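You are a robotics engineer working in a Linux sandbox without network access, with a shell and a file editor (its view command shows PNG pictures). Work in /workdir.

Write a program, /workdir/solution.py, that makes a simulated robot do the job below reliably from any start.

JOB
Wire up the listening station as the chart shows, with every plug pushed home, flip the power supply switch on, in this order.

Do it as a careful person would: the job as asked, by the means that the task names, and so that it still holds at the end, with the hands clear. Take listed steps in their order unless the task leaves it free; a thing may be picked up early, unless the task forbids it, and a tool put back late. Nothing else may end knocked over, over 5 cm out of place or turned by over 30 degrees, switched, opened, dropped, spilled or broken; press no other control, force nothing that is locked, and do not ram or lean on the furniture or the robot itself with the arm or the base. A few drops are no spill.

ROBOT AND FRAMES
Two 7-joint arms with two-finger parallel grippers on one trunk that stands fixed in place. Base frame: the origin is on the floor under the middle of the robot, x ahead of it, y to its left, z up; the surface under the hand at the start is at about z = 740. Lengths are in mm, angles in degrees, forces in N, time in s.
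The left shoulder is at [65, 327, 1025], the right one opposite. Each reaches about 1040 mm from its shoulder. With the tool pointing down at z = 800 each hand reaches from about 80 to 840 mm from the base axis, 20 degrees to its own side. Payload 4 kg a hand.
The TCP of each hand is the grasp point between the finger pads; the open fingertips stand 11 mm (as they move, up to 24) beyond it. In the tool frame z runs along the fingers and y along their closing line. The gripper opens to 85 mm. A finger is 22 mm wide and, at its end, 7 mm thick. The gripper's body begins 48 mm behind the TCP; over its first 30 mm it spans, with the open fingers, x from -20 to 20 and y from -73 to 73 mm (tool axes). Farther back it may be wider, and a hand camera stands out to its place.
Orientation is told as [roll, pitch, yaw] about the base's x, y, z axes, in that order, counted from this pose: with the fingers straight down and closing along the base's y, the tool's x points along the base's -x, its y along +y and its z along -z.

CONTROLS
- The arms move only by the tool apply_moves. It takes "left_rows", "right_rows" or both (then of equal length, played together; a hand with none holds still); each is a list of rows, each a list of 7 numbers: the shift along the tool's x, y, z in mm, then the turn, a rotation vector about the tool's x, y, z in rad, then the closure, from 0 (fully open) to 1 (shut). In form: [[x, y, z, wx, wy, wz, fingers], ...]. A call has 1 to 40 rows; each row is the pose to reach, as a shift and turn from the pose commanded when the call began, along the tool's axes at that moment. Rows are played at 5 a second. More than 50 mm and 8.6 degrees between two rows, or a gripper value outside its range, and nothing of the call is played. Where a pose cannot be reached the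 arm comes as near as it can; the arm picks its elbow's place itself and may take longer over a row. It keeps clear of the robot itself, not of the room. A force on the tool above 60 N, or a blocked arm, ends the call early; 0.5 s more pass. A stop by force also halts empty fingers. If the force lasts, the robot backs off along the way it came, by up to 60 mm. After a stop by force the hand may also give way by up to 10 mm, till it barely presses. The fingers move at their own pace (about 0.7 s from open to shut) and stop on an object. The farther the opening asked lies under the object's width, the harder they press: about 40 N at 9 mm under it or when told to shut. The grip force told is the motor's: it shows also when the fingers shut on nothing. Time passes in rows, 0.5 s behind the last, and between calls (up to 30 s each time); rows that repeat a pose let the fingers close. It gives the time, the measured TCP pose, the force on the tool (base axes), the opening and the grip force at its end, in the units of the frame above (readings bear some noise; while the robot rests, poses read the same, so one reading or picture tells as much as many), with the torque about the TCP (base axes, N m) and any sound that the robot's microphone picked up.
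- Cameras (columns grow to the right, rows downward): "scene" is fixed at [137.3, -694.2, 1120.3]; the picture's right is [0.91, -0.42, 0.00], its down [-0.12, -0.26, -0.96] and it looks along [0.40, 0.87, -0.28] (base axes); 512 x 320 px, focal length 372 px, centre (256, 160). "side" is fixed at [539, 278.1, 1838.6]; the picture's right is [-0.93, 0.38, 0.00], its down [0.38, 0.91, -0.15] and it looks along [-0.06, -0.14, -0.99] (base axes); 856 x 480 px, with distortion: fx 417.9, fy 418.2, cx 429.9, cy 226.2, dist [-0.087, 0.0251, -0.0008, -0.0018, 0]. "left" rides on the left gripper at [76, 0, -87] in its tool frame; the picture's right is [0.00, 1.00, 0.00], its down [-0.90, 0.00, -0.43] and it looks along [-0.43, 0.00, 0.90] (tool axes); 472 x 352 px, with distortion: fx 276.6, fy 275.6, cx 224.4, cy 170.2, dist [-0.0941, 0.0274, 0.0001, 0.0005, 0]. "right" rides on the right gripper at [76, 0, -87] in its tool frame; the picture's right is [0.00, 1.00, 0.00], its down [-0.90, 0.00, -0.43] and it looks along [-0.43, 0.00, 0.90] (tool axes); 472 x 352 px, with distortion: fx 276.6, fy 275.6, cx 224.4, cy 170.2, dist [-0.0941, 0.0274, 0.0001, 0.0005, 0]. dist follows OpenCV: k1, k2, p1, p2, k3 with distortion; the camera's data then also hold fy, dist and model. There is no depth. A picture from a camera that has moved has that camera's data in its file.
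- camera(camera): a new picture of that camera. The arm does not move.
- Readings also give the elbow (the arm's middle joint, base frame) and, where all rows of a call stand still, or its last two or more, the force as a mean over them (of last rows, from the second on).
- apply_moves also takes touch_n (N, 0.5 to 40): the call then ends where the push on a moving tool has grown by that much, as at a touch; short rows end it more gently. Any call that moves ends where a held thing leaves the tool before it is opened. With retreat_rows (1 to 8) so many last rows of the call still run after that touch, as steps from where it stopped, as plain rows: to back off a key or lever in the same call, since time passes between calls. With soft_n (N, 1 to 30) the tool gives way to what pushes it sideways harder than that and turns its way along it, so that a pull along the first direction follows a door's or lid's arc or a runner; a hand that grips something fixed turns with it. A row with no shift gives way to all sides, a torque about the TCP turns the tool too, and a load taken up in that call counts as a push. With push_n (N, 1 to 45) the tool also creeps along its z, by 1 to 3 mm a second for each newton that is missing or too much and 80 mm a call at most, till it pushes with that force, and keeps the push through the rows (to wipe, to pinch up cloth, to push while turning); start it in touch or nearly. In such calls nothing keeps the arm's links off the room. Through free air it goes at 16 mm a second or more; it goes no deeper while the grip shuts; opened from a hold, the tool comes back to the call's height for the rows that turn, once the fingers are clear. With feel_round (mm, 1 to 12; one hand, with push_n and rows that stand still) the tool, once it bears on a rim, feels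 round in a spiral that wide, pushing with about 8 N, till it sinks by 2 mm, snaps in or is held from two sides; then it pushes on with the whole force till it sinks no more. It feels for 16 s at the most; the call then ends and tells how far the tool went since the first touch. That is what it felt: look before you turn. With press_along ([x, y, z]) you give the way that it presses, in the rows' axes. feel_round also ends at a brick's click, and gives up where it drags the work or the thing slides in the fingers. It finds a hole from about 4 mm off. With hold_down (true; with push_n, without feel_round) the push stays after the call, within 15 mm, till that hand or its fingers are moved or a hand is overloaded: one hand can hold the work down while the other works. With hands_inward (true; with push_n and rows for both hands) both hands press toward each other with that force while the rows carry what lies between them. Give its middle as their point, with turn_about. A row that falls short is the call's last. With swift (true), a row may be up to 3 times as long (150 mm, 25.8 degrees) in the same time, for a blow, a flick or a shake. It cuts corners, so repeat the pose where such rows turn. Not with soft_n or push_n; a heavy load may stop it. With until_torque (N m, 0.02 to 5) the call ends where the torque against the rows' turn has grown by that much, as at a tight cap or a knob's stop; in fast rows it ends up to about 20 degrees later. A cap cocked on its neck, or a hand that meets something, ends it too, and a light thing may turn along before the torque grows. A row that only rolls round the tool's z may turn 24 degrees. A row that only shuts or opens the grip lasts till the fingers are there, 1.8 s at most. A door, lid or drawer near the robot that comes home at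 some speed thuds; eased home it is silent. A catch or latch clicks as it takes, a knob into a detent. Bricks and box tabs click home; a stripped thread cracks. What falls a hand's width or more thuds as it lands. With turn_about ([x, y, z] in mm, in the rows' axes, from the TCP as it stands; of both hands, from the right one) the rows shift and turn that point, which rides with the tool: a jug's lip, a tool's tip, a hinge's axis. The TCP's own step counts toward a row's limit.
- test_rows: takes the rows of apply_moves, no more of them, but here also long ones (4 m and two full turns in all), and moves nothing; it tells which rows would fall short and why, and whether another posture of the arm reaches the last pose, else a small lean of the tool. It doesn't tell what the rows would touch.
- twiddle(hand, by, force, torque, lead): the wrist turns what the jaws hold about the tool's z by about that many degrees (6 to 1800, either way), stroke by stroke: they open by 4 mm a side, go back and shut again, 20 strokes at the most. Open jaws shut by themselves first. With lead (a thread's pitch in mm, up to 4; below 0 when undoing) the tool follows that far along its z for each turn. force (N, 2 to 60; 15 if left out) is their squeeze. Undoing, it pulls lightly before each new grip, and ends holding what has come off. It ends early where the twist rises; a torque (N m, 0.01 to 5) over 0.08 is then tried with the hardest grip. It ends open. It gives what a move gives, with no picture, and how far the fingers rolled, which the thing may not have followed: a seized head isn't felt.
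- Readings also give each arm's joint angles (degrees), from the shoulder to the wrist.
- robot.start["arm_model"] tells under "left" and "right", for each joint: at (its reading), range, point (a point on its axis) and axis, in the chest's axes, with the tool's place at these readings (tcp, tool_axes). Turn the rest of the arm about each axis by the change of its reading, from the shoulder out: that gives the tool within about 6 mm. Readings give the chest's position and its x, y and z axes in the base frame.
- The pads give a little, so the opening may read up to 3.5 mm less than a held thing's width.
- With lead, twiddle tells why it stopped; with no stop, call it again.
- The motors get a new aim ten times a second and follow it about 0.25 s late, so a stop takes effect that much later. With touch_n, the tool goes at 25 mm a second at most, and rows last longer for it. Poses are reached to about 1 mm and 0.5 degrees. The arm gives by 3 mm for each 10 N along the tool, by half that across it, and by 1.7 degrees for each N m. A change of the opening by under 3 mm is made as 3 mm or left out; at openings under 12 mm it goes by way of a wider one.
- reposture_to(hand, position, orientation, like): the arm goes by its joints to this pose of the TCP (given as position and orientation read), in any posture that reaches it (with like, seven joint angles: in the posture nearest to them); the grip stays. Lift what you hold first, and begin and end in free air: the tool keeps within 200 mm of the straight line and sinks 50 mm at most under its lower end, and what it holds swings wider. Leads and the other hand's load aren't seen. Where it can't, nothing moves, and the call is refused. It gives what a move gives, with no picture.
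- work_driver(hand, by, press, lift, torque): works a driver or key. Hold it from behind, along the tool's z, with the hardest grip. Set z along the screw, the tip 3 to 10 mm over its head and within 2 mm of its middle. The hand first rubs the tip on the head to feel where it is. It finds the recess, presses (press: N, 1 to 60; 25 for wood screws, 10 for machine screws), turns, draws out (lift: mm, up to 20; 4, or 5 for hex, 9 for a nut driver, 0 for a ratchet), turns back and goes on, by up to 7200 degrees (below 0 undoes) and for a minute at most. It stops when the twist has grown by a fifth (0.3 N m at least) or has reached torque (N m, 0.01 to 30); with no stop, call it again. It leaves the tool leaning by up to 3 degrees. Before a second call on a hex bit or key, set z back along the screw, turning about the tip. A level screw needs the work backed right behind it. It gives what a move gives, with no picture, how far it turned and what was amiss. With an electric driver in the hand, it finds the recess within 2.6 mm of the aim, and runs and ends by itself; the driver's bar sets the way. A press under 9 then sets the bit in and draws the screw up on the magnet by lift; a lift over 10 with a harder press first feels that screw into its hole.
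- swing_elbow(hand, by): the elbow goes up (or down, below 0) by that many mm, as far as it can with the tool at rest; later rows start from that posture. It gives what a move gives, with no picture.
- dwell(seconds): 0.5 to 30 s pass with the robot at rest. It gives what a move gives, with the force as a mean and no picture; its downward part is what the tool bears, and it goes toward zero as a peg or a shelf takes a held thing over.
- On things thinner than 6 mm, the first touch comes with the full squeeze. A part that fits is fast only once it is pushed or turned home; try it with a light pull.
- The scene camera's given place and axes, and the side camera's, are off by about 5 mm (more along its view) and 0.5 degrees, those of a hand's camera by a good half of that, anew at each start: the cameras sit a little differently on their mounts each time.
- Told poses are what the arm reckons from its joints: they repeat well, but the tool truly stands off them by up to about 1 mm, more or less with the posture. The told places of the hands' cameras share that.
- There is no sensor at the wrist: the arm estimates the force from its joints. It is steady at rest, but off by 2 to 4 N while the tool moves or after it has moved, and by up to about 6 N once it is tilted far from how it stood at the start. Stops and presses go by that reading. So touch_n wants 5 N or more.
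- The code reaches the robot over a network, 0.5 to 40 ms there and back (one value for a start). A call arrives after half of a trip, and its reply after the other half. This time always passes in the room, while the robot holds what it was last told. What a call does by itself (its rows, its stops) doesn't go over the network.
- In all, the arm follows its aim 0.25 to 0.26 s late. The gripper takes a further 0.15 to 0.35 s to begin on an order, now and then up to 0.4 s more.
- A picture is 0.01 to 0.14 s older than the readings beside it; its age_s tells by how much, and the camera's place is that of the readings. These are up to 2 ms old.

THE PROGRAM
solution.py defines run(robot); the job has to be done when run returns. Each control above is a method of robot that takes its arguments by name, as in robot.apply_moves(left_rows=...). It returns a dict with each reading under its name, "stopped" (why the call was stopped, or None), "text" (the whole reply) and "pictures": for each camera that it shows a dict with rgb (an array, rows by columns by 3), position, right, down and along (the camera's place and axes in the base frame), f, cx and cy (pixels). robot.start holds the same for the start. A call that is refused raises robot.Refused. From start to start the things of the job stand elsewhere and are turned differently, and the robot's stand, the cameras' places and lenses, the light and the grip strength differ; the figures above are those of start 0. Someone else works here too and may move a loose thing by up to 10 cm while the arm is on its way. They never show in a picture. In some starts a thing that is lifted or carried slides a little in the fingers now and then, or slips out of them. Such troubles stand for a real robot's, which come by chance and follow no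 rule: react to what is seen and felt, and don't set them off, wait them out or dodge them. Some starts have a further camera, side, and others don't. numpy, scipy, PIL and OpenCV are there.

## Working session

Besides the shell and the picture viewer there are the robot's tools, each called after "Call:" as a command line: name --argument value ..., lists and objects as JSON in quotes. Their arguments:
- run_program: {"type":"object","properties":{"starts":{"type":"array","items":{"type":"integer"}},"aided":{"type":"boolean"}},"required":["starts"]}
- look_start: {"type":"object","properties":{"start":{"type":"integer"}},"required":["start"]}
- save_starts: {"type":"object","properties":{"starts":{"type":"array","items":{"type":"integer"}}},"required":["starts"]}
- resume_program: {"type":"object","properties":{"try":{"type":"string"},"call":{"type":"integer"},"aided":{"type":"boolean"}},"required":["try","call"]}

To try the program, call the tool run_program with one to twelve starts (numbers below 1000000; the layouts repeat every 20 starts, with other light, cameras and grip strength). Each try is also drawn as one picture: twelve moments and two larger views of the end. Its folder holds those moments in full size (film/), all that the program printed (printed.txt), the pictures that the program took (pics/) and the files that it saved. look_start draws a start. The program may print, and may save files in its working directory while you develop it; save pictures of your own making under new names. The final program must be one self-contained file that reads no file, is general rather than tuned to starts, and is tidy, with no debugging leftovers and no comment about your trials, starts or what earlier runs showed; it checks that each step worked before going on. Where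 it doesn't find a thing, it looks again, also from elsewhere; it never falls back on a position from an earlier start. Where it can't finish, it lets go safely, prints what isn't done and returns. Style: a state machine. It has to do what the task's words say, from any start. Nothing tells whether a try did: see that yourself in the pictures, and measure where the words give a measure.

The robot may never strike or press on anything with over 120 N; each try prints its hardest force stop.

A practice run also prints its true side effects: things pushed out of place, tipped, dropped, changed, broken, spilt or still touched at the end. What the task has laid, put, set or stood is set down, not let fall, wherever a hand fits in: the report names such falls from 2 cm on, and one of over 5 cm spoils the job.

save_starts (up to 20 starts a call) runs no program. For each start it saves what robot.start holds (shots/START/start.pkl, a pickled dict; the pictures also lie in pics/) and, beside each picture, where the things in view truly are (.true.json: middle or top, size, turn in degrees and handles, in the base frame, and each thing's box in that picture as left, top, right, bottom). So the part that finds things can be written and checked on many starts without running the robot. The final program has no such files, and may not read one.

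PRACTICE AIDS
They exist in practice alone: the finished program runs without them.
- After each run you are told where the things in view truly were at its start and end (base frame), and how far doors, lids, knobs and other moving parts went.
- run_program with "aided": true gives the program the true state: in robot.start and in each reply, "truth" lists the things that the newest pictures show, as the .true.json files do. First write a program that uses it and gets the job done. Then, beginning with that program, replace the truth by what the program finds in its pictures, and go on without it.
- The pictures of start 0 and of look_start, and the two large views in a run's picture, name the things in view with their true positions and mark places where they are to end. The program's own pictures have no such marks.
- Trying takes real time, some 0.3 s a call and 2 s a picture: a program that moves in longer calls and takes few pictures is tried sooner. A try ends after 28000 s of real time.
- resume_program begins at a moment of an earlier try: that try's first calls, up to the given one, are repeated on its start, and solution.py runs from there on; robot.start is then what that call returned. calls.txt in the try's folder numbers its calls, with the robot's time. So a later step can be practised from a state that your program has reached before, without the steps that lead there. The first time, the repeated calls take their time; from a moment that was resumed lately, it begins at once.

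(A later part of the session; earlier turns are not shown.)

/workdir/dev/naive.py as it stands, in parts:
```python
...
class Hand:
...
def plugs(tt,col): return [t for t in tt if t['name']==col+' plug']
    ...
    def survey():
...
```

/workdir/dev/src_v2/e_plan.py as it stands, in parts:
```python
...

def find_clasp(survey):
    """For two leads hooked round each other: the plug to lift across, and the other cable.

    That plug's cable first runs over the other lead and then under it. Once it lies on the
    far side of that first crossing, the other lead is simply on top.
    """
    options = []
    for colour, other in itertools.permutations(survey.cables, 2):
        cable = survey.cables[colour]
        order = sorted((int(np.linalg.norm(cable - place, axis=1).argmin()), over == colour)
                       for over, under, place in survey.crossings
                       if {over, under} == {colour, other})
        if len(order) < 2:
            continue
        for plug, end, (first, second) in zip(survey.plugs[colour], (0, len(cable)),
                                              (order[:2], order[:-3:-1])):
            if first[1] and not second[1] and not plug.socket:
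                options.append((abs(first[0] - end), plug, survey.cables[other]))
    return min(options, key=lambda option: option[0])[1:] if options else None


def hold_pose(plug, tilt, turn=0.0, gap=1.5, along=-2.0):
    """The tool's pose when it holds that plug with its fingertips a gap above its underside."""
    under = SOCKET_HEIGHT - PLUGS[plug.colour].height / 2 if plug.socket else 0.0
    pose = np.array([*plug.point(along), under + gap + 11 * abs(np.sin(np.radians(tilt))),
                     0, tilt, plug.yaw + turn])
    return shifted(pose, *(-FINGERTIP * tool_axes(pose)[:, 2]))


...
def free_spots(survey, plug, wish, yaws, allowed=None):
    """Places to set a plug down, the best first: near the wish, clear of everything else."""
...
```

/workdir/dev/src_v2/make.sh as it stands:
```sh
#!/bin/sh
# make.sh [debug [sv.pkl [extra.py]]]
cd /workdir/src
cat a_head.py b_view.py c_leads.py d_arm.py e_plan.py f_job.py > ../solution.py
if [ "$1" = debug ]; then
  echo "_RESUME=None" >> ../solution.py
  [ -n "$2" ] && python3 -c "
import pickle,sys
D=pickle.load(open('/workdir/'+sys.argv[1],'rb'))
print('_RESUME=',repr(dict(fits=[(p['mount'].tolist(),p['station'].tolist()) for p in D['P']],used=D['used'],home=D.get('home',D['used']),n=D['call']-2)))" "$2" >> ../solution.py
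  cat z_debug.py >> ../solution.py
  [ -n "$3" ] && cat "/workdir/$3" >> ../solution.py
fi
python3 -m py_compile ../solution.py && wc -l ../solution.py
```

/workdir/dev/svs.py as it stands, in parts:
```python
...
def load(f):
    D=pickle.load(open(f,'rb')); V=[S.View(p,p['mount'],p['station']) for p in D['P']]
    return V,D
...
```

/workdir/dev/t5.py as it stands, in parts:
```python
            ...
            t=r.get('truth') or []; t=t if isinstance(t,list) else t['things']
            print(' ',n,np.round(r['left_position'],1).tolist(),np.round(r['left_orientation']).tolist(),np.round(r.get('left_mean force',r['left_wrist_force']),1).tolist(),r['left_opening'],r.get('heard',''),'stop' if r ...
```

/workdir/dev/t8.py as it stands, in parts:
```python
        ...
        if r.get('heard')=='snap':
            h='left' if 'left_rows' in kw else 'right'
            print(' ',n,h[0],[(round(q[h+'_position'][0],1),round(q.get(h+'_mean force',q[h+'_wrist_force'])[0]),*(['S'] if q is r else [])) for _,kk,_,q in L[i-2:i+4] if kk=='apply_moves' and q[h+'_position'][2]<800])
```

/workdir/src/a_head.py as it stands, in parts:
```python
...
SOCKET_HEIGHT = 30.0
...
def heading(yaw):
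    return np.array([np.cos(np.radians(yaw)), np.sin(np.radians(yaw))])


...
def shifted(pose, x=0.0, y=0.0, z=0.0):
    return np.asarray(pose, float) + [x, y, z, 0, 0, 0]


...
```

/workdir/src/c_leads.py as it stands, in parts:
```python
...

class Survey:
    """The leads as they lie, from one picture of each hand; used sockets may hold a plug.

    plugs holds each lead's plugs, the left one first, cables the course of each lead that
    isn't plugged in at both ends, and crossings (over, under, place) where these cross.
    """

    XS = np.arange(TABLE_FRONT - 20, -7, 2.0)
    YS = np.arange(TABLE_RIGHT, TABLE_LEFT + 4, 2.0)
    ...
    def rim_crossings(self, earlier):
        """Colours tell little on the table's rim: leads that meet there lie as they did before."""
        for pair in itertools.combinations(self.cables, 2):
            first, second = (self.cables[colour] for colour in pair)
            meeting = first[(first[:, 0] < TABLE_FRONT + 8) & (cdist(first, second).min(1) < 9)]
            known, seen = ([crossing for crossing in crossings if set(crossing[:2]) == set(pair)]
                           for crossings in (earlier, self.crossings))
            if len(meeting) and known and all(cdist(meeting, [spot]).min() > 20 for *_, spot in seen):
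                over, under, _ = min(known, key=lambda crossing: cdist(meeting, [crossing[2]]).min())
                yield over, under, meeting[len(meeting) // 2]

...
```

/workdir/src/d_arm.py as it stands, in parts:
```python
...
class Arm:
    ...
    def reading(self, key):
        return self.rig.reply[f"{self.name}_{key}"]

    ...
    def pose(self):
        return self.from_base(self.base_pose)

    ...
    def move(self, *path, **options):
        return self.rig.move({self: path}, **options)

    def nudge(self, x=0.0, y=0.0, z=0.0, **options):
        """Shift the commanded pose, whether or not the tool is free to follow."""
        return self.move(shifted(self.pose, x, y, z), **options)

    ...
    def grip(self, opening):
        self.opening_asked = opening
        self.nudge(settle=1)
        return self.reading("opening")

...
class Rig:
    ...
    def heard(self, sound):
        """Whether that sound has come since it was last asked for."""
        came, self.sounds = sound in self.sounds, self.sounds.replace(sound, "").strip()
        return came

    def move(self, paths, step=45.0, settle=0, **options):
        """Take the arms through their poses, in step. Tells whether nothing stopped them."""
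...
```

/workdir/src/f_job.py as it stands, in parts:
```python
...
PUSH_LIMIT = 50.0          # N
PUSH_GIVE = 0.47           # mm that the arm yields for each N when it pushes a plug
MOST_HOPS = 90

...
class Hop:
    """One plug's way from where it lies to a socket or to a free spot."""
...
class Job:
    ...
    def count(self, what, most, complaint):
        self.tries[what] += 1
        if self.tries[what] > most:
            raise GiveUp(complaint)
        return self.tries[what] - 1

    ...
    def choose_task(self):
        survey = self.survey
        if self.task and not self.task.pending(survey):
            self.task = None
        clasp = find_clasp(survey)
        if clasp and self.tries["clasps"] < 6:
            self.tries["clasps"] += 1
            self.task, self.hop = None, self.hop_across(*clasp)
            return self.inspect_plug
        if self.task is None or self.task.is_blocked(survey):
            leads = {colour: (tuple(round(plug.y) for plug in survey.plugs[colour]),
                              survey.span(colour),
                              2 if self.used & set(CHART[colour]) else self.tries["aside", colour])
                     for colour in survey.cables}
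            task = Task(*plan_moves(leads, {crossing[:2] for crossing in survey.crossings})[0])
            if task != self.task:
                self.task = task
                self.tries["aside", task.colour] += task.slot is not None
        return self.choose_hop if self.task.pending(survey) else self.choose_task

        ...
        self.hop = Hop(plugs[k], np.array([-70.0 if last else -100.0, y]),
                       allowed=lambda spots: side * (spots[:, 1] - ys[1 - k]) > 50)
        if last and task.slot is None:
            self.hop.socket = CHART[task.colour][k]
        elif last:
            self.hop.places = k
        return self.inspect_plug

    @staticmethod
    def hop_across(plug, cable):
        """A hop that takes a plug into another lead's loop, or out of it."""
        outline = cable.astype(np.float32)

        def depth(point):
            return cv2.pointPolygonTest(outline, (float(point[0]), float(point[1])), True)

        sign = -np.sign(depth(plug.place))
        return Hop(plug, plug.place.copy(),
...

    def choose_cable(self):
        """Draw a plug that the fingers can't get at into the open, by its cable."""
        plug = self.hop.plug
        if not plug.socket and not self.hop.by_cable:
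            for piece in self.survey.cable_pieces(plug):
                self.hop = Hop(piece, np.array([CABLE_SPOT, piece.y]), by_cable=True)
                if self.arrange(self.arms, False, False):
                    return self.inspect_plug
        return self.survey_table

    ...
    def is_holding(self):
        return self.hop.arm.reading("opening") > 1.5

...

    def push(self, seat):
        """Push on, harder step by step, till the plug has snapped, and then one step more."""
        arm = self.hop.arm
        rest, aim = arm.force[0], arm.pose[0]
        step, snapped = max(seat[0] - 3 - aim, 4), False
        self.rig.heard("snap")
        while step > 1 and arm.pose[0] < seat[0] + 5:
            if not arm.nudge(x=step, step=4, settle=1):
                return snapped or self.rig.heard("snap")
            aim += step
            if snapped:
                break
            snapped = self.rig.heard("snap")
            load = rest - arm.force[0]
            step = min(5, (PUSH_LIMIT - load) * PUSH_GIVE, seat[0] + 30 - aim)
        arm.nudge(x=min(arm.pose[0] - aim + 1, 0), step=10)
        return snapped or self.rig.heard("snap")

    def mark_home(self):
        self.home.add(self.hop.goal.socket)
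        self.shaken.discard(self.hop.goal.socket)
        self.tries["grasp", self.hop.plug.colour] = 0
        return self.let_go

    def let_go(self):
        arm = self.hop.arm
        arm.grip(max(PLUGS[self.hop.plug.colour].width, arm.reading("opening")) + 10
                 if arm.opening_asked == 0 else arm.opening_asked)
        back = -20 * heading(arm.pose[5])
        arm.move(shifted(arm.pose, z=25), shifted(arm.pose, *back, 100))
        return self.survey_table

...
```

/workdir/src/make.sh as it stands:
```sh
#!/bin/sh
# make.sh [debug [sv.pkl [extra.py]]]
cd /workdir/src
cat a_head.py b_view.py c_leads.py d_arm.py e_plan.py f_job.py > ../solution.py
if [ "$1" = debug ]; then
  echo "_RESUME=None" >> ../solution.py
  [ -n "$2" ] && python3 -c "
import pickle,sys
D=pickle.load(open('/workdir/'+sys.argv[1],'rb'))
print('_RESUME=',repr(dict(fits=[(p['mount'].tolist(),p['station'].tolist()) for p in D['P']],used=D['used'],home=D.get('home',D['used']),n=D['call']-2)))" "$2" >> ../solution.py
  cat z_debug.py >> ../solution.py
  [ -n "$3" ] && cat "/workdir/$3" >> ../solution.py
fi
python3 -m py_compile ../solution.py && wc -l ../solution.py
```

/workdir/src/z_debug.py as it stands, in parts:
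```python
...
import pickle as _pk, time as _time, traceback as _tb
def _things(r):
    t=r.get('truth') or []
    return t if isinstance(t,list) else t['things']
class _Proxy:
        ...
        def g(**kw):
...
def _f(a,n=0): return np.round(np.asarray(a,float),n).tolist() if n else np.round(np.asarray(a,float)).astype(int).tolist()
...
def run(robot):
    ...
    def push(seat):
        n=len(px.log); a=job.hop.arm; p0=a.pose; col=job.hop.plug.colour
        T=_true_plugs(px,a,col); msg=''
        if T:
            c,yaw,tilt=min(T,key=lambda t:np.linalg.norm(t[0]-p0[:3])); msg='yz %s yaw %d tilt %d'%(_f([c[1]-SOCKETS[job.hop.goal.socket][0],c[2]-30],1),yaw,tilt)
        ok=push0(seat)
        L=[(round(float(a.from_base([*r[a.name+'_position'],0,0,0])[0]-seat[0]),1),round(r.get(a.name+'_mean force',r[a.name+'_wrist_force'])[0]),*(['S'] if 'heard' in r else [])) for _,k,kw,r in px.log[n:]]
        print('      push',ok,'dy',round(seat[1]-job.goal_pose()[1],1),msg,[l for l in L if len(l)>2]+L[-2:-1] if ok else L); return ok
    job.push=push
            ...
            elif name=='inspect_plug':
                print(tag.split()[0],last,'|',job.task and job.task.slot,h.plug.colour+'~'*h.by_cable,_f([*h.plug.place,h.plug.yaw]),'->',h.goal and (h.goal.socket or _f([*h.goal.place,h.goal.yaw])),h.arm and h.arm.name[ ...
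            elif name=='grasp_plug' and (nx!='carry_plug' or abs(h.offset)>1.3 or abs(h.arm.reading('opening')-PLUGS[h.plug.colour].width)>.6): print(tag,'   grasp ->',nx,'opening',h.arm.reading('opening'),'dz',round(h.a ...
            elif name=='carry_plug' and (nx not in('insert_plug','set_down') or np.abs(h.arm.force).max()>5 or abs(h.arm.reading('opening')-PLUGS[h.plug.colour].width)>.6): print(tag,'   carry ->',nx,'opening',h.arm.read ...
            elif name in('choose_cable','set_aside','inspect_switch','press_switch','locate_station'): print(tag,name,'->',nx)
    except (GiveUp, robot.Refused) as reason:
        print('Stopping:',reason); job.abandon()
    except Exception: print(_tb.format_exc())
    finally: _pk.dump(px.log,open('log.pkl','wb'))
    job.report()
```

```bash
cd /workdir; python3 - <<'E'
import pickle,numpy as np
L=pickle.load(open('runs/016_start39/log.pkl','rb'))
print([r.get('left_opening') for n,k,kw,r in L[-14:]])
for n,k,kw,r in L:
    if 123<=n<=133 or 320<=n<=328 or 388<=n<=396:
        if 'left_position' in r: print(n,k,len(kw.get('left_rows',[])),r['time'],r['left_position'],r['left_opening'],r['left_wrist_force'],r.get('left_mean force'),r.get('heard'),r['stopped'])
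def sub(p,a,b,n=1):
    s=open(p).read(); assert s.count(a)>=1,(p,a); open(p,'w').write(s.replace(a,b))
sub('src/f_job.py','reading("opening") > 1.5','reading("opening") > 0.9')
p='src/z_debug.py'
sub(p,'''def _things(r):''','''_LINES=[]
def _say(*a): _LINES.append(' '.join(str(x) for x in a))
def _things(r):''')
s=open(p).read().replace("print(","_say(")
s=s.replace("""    finally: _pk.dump(px.log,open('log.pkl','wb'))
""","""    finally:
        _pk.dump(px.log,open('log.pkl','wb')); open('dbg.txt','w').write('\\n'.join(_LINES)+'\\n')
        odd=[l.strip()[:150] for l in _LINES if any(w in l for w in('push False','grasp ->','carry ->','Stopping','Traceback','set_aside','choose_cable','MISSING','NOT HOME',' survey_table','! '))and 'click' not in l]
        print('hops',job.tries['hops'],'clasps',job.tries['clasps'],'switch',job.tries['switch'],'odd',len(odd)); print('\\n'.join(odd[:6]))
""")
open(p,'w').write(s)
E
grep -hE "push False|grasp ->|carry ->|Stopping|set_aside|choose_cable|MISSING|NOT HOME| survey_table|! " runs/016_*/printed.txt | grep -v click | cut -c1-170
src/make.sh; python3 dev/svs.py runs/016_start39 120 133; cp dev/m.png dev/m1.png;  python3 dev/svs.py runs/016_start22 108 121 134 147; python3 dev/mont.py dev/m.png 1 1 dev/m1.png dev/m.png
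```

```text
[None, 0.0, 0.0, 0.0, 0.0, 0.0, 0.0, 0.0, 0.0, 0.0, 0.0, 0.0, None, 85.2]
124 apply_moves 5 173.9 [520.2, 13.0, 786.5] 25.5 [-1.1, 0.4, 0.4] None None None
125 apply_moves 1 176.0 [519.8, 11.4, 766.7] 25.5 [-0.7, 0.4, 0.4] None None None
126 apply_moves 2 177.5 [519.8, 11.4, 766.6] 12.0 [-0.5, 0.3, 0.1] [-0.54, 0.32, 0.19] None None
127 apply_moves 17 181.4 [553.1, 225.8, 778.3] 12.0 [-0.2, 0.2, -0.9] None None None
128 apply_moves 1 182.4 [554.0, 225.4, 766.3] 12.0 [-0.7, 0.6, 0.1] None None None
129 apply_moves 2 183.8 [554.0, 225.5, 766.3] 22.0 [-0.3, 1.1, 0.3] [-0.35, 0.97, 0.23] None None
130 apply_moves 3 184.9 [534.4, 225.8, 866.7] 21.5 [0.0, 1.0, 0.0] None thud None
131 apply_moves 5 186.8 [521.5, 180.0, 1038.9] 85.2 [-0.8, 0.8, 0.5] None None None
320 apply_moves 3 428.2 [602.7, -33.5, 791.8] 12.0 [-12.6, 3.6, 4.4] None None None
321 apply_moves 3 429.3 [603.7, -34.0, 792.3] 12.0 [-20.5, 5.3, 6.9] None None None
322 apply_moves 3 430.4 [604.9, -34.2, 792.1] 12.0 [-27.3, 7.9, 9.3] None None None
323 apply_moves 3 431.6 [607.2, -34.1, 791.9] 12.0 [-31.7, 8.3, 10.1] None None None
324 apply_moves 3 432.7 [607.4, -34.2, 791.8] 12.0 [-39.4, 11.0, 11.5] None None None
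325 apply_moves 3 433.8 [607.9, -34.4, 791.8] 12.0 [-42.3, 13.6, 13.9] None None None
326 apply_moves 2 434.8 [608.1, -34.5, 791.7] 12.0 [-42.5, 12.8, 15.2] None None None
327 apply_moves 3 435.9 [608.2, -33.9, 790.1] 12.0 [-3.1, -0.2, 0.3] None snap None
328 apply_moves 2 437.2 [608.9, -32.8, 790.0] 21.5 [-0.6, 0.0, -0.4] [-1.52, 0.13, 0.11] None None
388 apply_moves 3 514.1 [601.7, -75.8, 793.1] 20.8 [-13.6, 6.0, 5.0] None None None
389 apply_moves 3 515.2 [601.9, -75.9, 793.3] 20.8 [-22.6, 9.4, 7.2] None None None
390 apply_moves 3 516.3 [604.2, -75.9, 792.8] 20.8 [-26.4, 10.1, 7.8] None None None
391 apply_moves 3 517.5 [604.6, -76.0, 793.1] 21.2 [-35.3, 14.6, 10.8] None None None
392 apply_moves 3 518.6 [605.3, -76.5, 793.1] 21.2 [-37.5, 16.2, 13.5] None None None
393 apply_moves 3 519.7 [606.2, -76.4, 792.8] 21.2 [-39.6, 16.8, 14.5] None None None
394 apply_moves 2 520.6 [606.4, -76.3, 792.7] 21.2 [-39.5, 15.7, 15.3] None None None
395 apply_moves 3 521.8 [608.7, -75.6, 789.6] 21.2 [0.9, -0.3, -2.5] None snap None
396 apply_moves 2 523.1 [608.0, -75.1, 790.6] 30.8 [-1.2, 0.1, 0.1] [-0.61, 0.09, -0.7] None None
 494s #374    grasp -> carry_plug opening 20.8 dz 1.7 F [0, 1, 0]
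      ! reposture 58 right None
      ! reposture 74 right None
      ! reposture 58 left None
      ! call 130 None [] thud
1354 ../solution.py
```

View /workdir/dev/m.png

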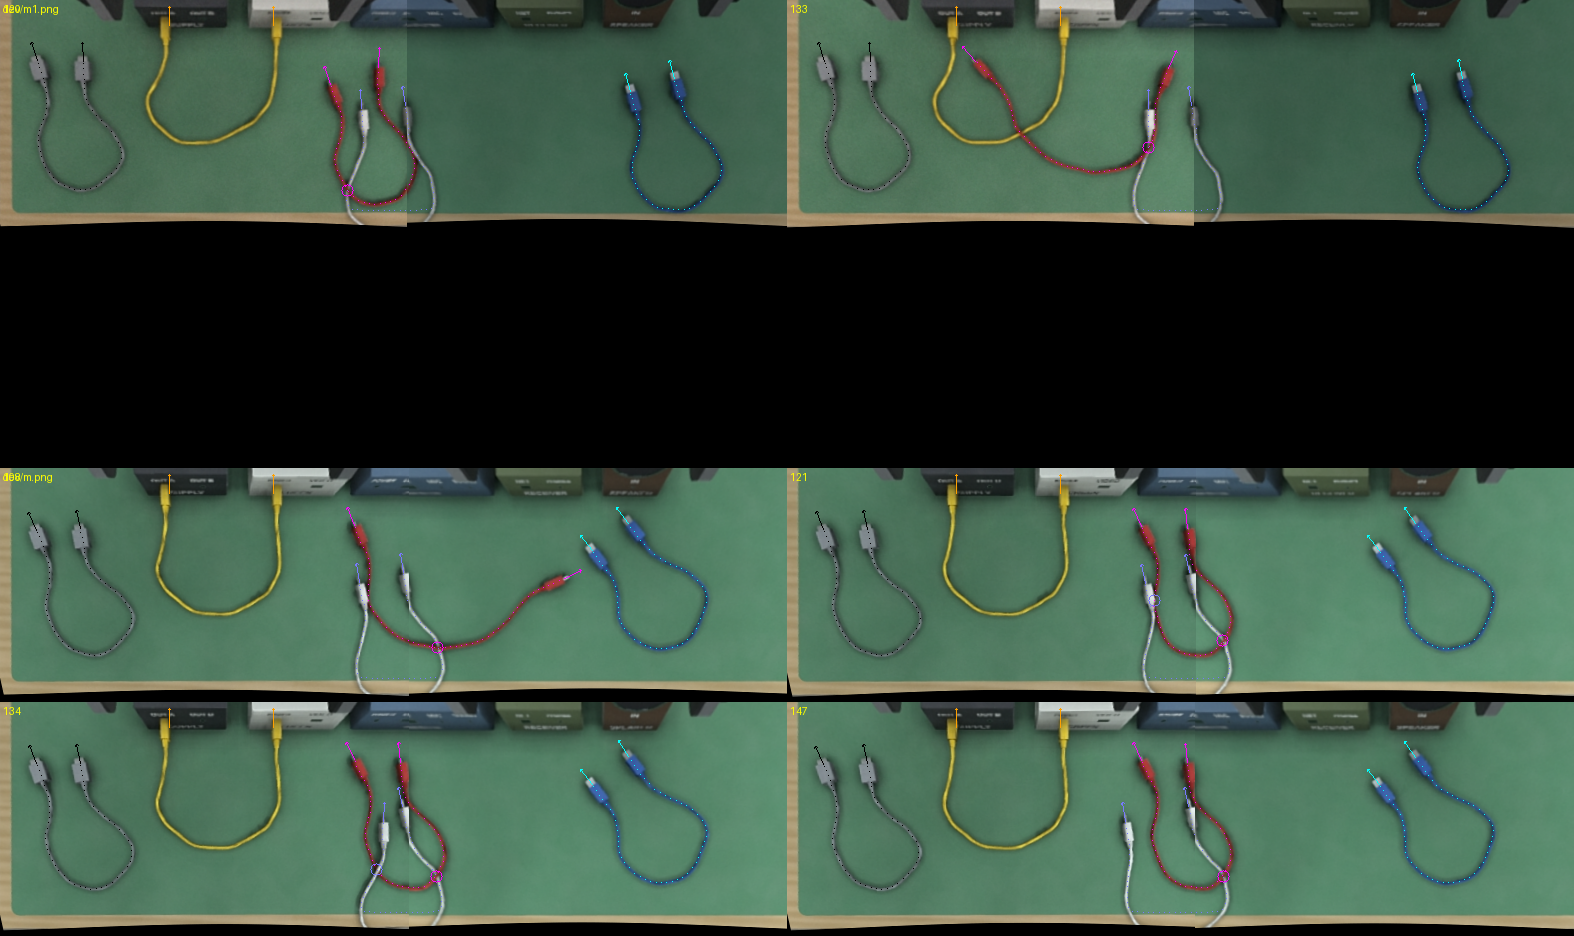

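```bash
cd /workdir; cat > dev/t15.py <<'E'
import pickle,glob,sys,numpy as np
L=pickle.load(open('runs/016_start39/log.pkl','rb'))
for n,k,kw,r in L:
    if 128<=n<=133:
        t=r.get('truth') or []; t=t if isinstance(t,list) else t['things']
        print(n,[(x['centre'],x['yaw']) for x in t if x['name']=='red plug'])
out={'left':[],'right':[]}
for d in sorted(glob.glob(sys.argv[1])):
    L=pickle.load(open(d+'/log.pkl','rb'))
    for i,(n,k,kw,r) in enumerate(L):
        if r.get('heard')=='snap':
            h='left' if 'left_rows' in kw else 'right'
            F=min((np.array(x[3][h+'_wrist_force']) for x in L[i-1:i+1] if h+'_wrist_force' in x[3]),key=lambda f:f[0])
            out[h].append((*r[h+'_position'][:2],*F))
for h,a in out.items():
    a=np.array(a); a=a[np.argsort(a[:,1])]
    print(h,' '.join('[%d %d|%d %d %d]'%tuple(x) for x in a))
E
python3 dev/t15.py 'runs/016_*'
```

```text
128 [([563.0, 225.0, 746.0], -90.0), ([553.0, -51.0, 746.0], -109.0)]
129 [([561.0, 225.0, 746.0], -66.0), ([553.0, -51.0, 747.0], -110.0)]
130 [([566.0, 221.0, 746.0], -45.0), ([553.0, -51.0, 746.0], -111.0)]
131 [([566.0, 221.0, 746.0], -45.0), ([553.0, -51.0, 746.0], -111.0)]
132 [([566.0, 221.0, 746.0], -45.0), ([553.0, -51.0, 746.0], -111.0)]
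133 [([566.0, 221.0, 746.0], -45.0), ([553.0, -51.0, 746.0], -111.0)]
left [608 -75|-39 15 15] [608 -33|-42 12 15] [606 -33|-15 1 4] [556 -25|-13 4 5] [506 23|-24 5 4] [557 23|-12 1 5] [657 49|-24 5 6] [606 50|-14 1 3] [607 50|-13 3 2] [507 65|-22 3 5] [607 73|-12 2 4] [557 100|-30 4 8] [657 105|-15 3 3] [607 106|-25 2 8] [609 106|-21 5 6] [609 116|-12 2 3] [658 123|-24 6 5] [507 149|-24 2 7] [557 149|-12 0 4] [558 156|-19 2 7] [659 166|-9 4 2] [607 199|-25 3 8] [507 205|-15 2 2] [557 206|-22 1 7] [658 208|-13 1 1] [608 209|-21 0 7] [607 209|-15 1 4] [658 249|-14 2 6] [606 256|-15 1 4] [557 259|-15 0 5] [658 260|-13 0 2] [607 261|-15 1 4] [606 261|-17 -1 5] [657 306|-16 1 4] [506 308|-13 0 3] [557 309|-13 -2 4] [556 311|-14 0 5] [609 358|-22 0 8] [508 360|-21 0 8] [557 361|-12 -1 5] [658 408|-15 2 6] [607 411|-15 0 4] [658 461|-26 0 6]
right [607 -430|-10 0 1] [657 -429|-11 0 4] [607 -428|-15 1 8] [558 -379|-11 0 2] [554 -330|-15 0 5] [507 -329|-13 0 5] [607 -280|-16 -2 5] [607 -280|-13 0 3] [657 -279|-13 0 4] [608 -278|-23 0 9] [559 -229|-21 0 8] [658 -229|-22 -2 6] [656 -201|-14 -2 4] [605 -201|-16 -3 5] [607 -200|-14 -1 6] [553 -180|-14 -1 3] [505 -179|-8 0 3] [556 -151|-15 -2 6] [607 -130|-16 -4 6] [607 -120|-14 0 3] [658 -119|-22 -4 8] [608 -118|-21 -2 8] [554 -102|-12 -2 4] [507 -102|-12 -1 3] [657 -79|-17 -4 3] [657 -75|-31 -8 11] [604 -74|-19 -2 6] [557 -69|-11 -1 4] [609 -52|-12 -3 2] [658 -33|-9 -4 4] [554 -20|-11 -3 3] [509 -19|-25 -5 7] [658 -1|-23 -9 6] [558 16|-27 -6 9] [610 29|-19 -9 4] [554 66|-18 -5 5] [657 81|-16 -7 4]
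```

```bash
cd /workdir; python3 - <<'E'
def sub(p,a,b,n=1):
    s=open(p).read(); assert s.count(a)>=1,(p,a); open(p,'w').write(s.replace(a,b))
p='src/e_plan.py'
s=open(p).read(); i=s.index('def find_clasp'); j=s.index('def hold_pose')
s=s[:i]+'''def depth_in_loop(cable, points):
    """How far these points lie inside a lead's loop; below zero they lie outside."""
    outline = cable.astype(np.float32)
    return np.array([cv2.pointPolygonTest(outline, (float(x), float(y)), True) for x, y in points])


def find_clasp(survey):
    """For two leads hooked round each other: the plug to lift across, and a test of where to.

    That plug's cable first runs over the other lead and then under it. Once it lies on the
    far side of that first crossing, the other lead is simply on top.
    """
    options = []
    for (colour, other), end in itertools.product(itertools.permutations(survey.cables, 2), (0, 1)):
        plug, cable = survey.plugs[colour][end], survey.cables[colour][::-1 if end else 1]
        order = sorted((cdist(cable, [place]).argmin(), over == colour)
                       for over, under, place in survey.crossings if {over, under} == {colour, other})
        if not plug.socket and [is_over for _, is_over in order[:2]] == [True, False]:
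            (first, _), (second, _) = order[:2]
            loop = survey.cables[other]
            side = np.sign(depth_in_loop(loop, cable[max(first, second - 15):second + 1]).sum())
            if side * depth_in_loop(loop, [plug.place])[0] < 0:
                options.append((first, plug, loop, side))
    if not options:
        return None
    _, plug, loop, side = min(options, key=lambda option: option[0])
    return plug, lambda spots: side * depth_in_loop(loop, spots) > 15


'''+s[j:]
open(p,'w').write(s)
p='src/f_job.py'
s=open(p).read(); i=s.index('    @staticmethod\n    def hop_across'); j=s.index('    def choose_cable')
open(p,'w').write(s[:i]+s[j:])
sub(p,'''            self.task, self.hop = None, self.hop_across(*clasp)
''','''            plug, allowed = clasp
            self.task, self.hop = None, Hop(plug, plug.place.copy(), allowed=allowed)
''')
s=open(p).read(); i=s.index('    def push(self'); j=s.index('    def mark_home')
s=s[:i]+'''    def push(self, seat):
        """Push on, harder step by step, till the plug has snapped, and then one step more.

        The arm bends aside under load, so each step also gives way to the force across.
        """
        arm = self.hop.arm
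        rest, aim = arm.force, arm.pose[:3]
        step, snapped = np.array([max(seat[0] - 3 - aim[0], 4), 0, 0]), False
        self.rig.heard("snap")
        while step[0] > 1 and arm.pose[0] < seat[0] + 5:
            if not arm.nudge(*step, step=4, settle=1):
                return snapped or self.rig.heard("snap")
            aim += step
            if snapped:
                break
            snapped = self.rig.heard("snap")
            load = arm.force - rest
            forward = min(5, (PUSH_LIMIT + load[0]) * PUSH_GIVE, seat[0] + 30 - aim[0])
            step = np.append(forward, np.clip(SIDE_GIVE * load[1:], -2, 2))
        arm.nudge(*(arm.pose[:3] - aim), step=10)
        return snapped or self.rig.heard("snap")

'''+s[j:]
open(p,'w').write(s)
sub(p,'''MOST_HOPS =''','''SIDE_GIVE = 0.3            # the same, across the push
MOST_HOPS =''')
sub(p,'''        back = -20 * heading(arm.pose[5])
        arm.move(shifted(arm.pose, z=25), shifted(arm.pose, *back, 100))
''','''        if arm.pose[2] < SOCKET_HEIGHT + 10:   # a plug on the table may have wedged as it swung
            arm.nudge(z=12)
            arm.grip(55)
        back = -20 * heading(arm.pose[5])
        arm.move(shifted(arm.pose, z=25), shifted(arm.pose, *back, 100))
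''')
p='src/z_debug.py'
sub(p,'''round(r.get(a.name+'_mean force',r[a.name+'_wrist_force'])[0]),''','''*_f(r[a.name+'_wrist_force']),''')
sub(p,'''[l for l in L if len(l)>2]+L[-2:-1] if ok''','''[l for l in L if len(l)>4]+L[-2:] if ok''')
E
src/make.sh; cat > dev/t14.py <<'E'
from svs import *
for d in sys.argv[1:]:
  e=()
  for f in sorted(glob.glob(d+'/sv_*.pkl'))[:12]:
    V,D=load(f); sv=S.Survey(V,D['used'],e); e=sv.crossings
    c=S.find_clasp(sv)
    if c or any((u,o) in [x[:2] for x in e] for o,u,_ in e):
        print(f[-20:],[(o[0],u[0],p.round().tolist()) for o,u,p in e], c and (c[0].colour,c[0].place.round(),[(g.place,g.yaw) for g in S.free_spots(sv,c[0],c[0].place,[-25,0,25],c[1])[:1]]))
E
python3 dev/t14.py runs/014_start27 runs/016_start22; src/make.sh debug
```

```text
1359 ../solution.py
4_start27/sv_026.pkl [('g', 'y', [-213.0, -13.0]), ('w', 'r', [-220.0, -360.0]), ('y', 'g', [-253.0, -24.0])] ('grey', array([-134.,   19.]), [(array([-196.        ,  -61.27189138]), np.float64(0.0))])
4_start27/sv_131.pkl [('g', 'y', [-229.0, -136.0]), ('y', 'g', [-218.0, -20.0])] ('yellow', array([-92., -90.]), [(array([-76.        , -90.38822857]), np.float64(0.0))])
4_start27/sv_144.pkl [('g', 'y', [-121.0, -94.0]), ('g', 'y', [-231.0, -135.0]), ('y', 'g', [-159.0, -73.0])] ('grey', array([ -99., -220.]), [(array([-212.        ,  -76.35288568]), np.float64(25.0))])
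4_start27/sv_168.pkl [('g', 'y', [-160.0, -114.0]), ('y', 'g', [-147.0, -105.0])] None
6_start22/sv_121.pkl [('w', 'r', [-159.0, -272.0]), ('r', 'w', [-219.0, -374.0])] ('red', array([ -66., -323.]), [(array([-180., -307.]), np.float64(25.0))])
6_start22/sv_134.pkl [('w', 'r', [-211.0, -285.0]), ('r', 'w', [-221.0, -374.0])] ('white', array([-155., -294.]), [(array([-156.        , -229.94629358]), np.float64(0.0))])
1436 ../solution.py
```

```bash
cd /workdir; python3 - <<'E'
p='src/e_plan.py'
s=open(p).read(); i=s.index('def depth_in_loop'); j=s.index('def hold_pose')
s=s[:i]+'''def cuts(starts, ends, cable):
    """Whether the straight line from each start to its end cuts a cable."""
    def is_left(tail, head, point):
        way, gap = head - tail, point - tail
        return way[..., 0] * gap[..., 1] > way[..., 1] * gap[..., 0]

    line, piece = (starts[..., None, :], ends[..., None, :]), (cable[:-1], cable[1:])
    return ((is_left(*line, piece[0]) != is_left(*line, piece[1]))
            & (is_left(*piece, line[0]) != is_left(*piece, line[1]))).any(-1)


def find_clasp(survey):
    """For two leads hooked round each other: the plug to lift across, and a test of where to.

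    That plug's cable first runs over the other lead and then under it. Once it lies on the
    far side of that first crossing, the other lead is simply on top.
    """
    options = []
    for (colour, other), end in itertools.product(itertools.permutations(survey.cables, 2), (0, 1)):
        plug, cable = survey.plugs[colour][end], survey.cables[colour][::-1 if end else 1]
        loop, crossings = survey.cables[other], between((colour, other), survey.crossings)
        order = []   # two crossings of one kind in a row undo each other
        for k in np.flatnonzero(cuts(cable[:-1], cable[1:], loop)) if crossings else ():
            over = min(crossings, key=lambda crossing: np.linalg.norm(crossing[2] - cable[k]))[0]
            order = order[:-1] if order and order[-1][1] == over else order + [(k, over)]
        if len(order) > 1 and order[0][1] == colour and not plug.socket:
            bight = cable[order[0][0]:order[1][0] + 1]
            options.append((order[0][0], plug, bight[cdist(bight, loop).min(1).argmax()], loop))
    if not options:
        return None
    _, plug, anchor, loop = min(options, key=lambda option: option[0])
    return plug, lambda spots: ~cuts(anchor, spots, loop)


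'''+s[j:]
open(p,'w').write(s)
def sub(p,a,b,n=1):
    s=open(p).read(); assert s.count(a)>=1,(p,a); open(p,'w').write(s.replace(a,b))
p='src/c_leads.py'
sub(p,'''            known, seen = ([crossing for crossing in crossings if set(crossing[:2]) == set(pair)]
                           for crossings in (earlier, self.crossings))
''','''            known, seen = between(pair, earlier), between(pair, self.crossings)
''')
sub(p,'''class Survey:''','''def between(pair, crossings):
    return [crossing for crossing in crossings if set(crossing[:2]) == set(pair)]


class Survey:''')
E
src/make.sh; python3 dev/t14.py runs/014_start27 runs/016_start22; src/make.sh debug
```

```text
1367 ../solution.py
4_start27/sv_026.pkl [('g', 'y', [-213.0, -13.0]), ('w', 'r', [-220.0, -360.0]), ('y', 'g', [-253.0, -24.0])] ('grey', array([-134.,   19.]), [(array([-196.        ,  -61.27189138]), np.float64(0.0))])
4_start27/sv_131.pkl [('g', 'y', [-229.0, -136.0]), ('y', 'g', [-218.0, -20.0])] ('yellow', array([-92., -90.]), [(array([-172.        ,   69.61177143]), np.float64(0.0))])
4_start27/sv_144.pkl [('g', 'y', [-121.0, -94.0]), ('g', 'y', [-231.0, -135.0]), ('y', 'g', [-159.0, -73.0])] ('grey', array([ -52., -156.]), [(array([-60.        , -43.88999343]), np.float64(0.0))])
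4_start27/sv_168.pkl [('g', 'y', [-160.0, -114.0]), ('y', 'g', [-147.0, -105.0])] None
6_start22/sv_121.pkl [('w', 'r', [-159.0, -272.0]), ('r', 'w', [-219.0, -374.0])] None
6_start22/sv_134.pkl [('w', 'r', [-211.0, -285.0]), ('r', 'w', [-221.0, -374.0])] ('white', array([-155., -294.]), [(array([-156.        , -229.94629358]), np.float64(0.0))])
1444 ../solution.py
```

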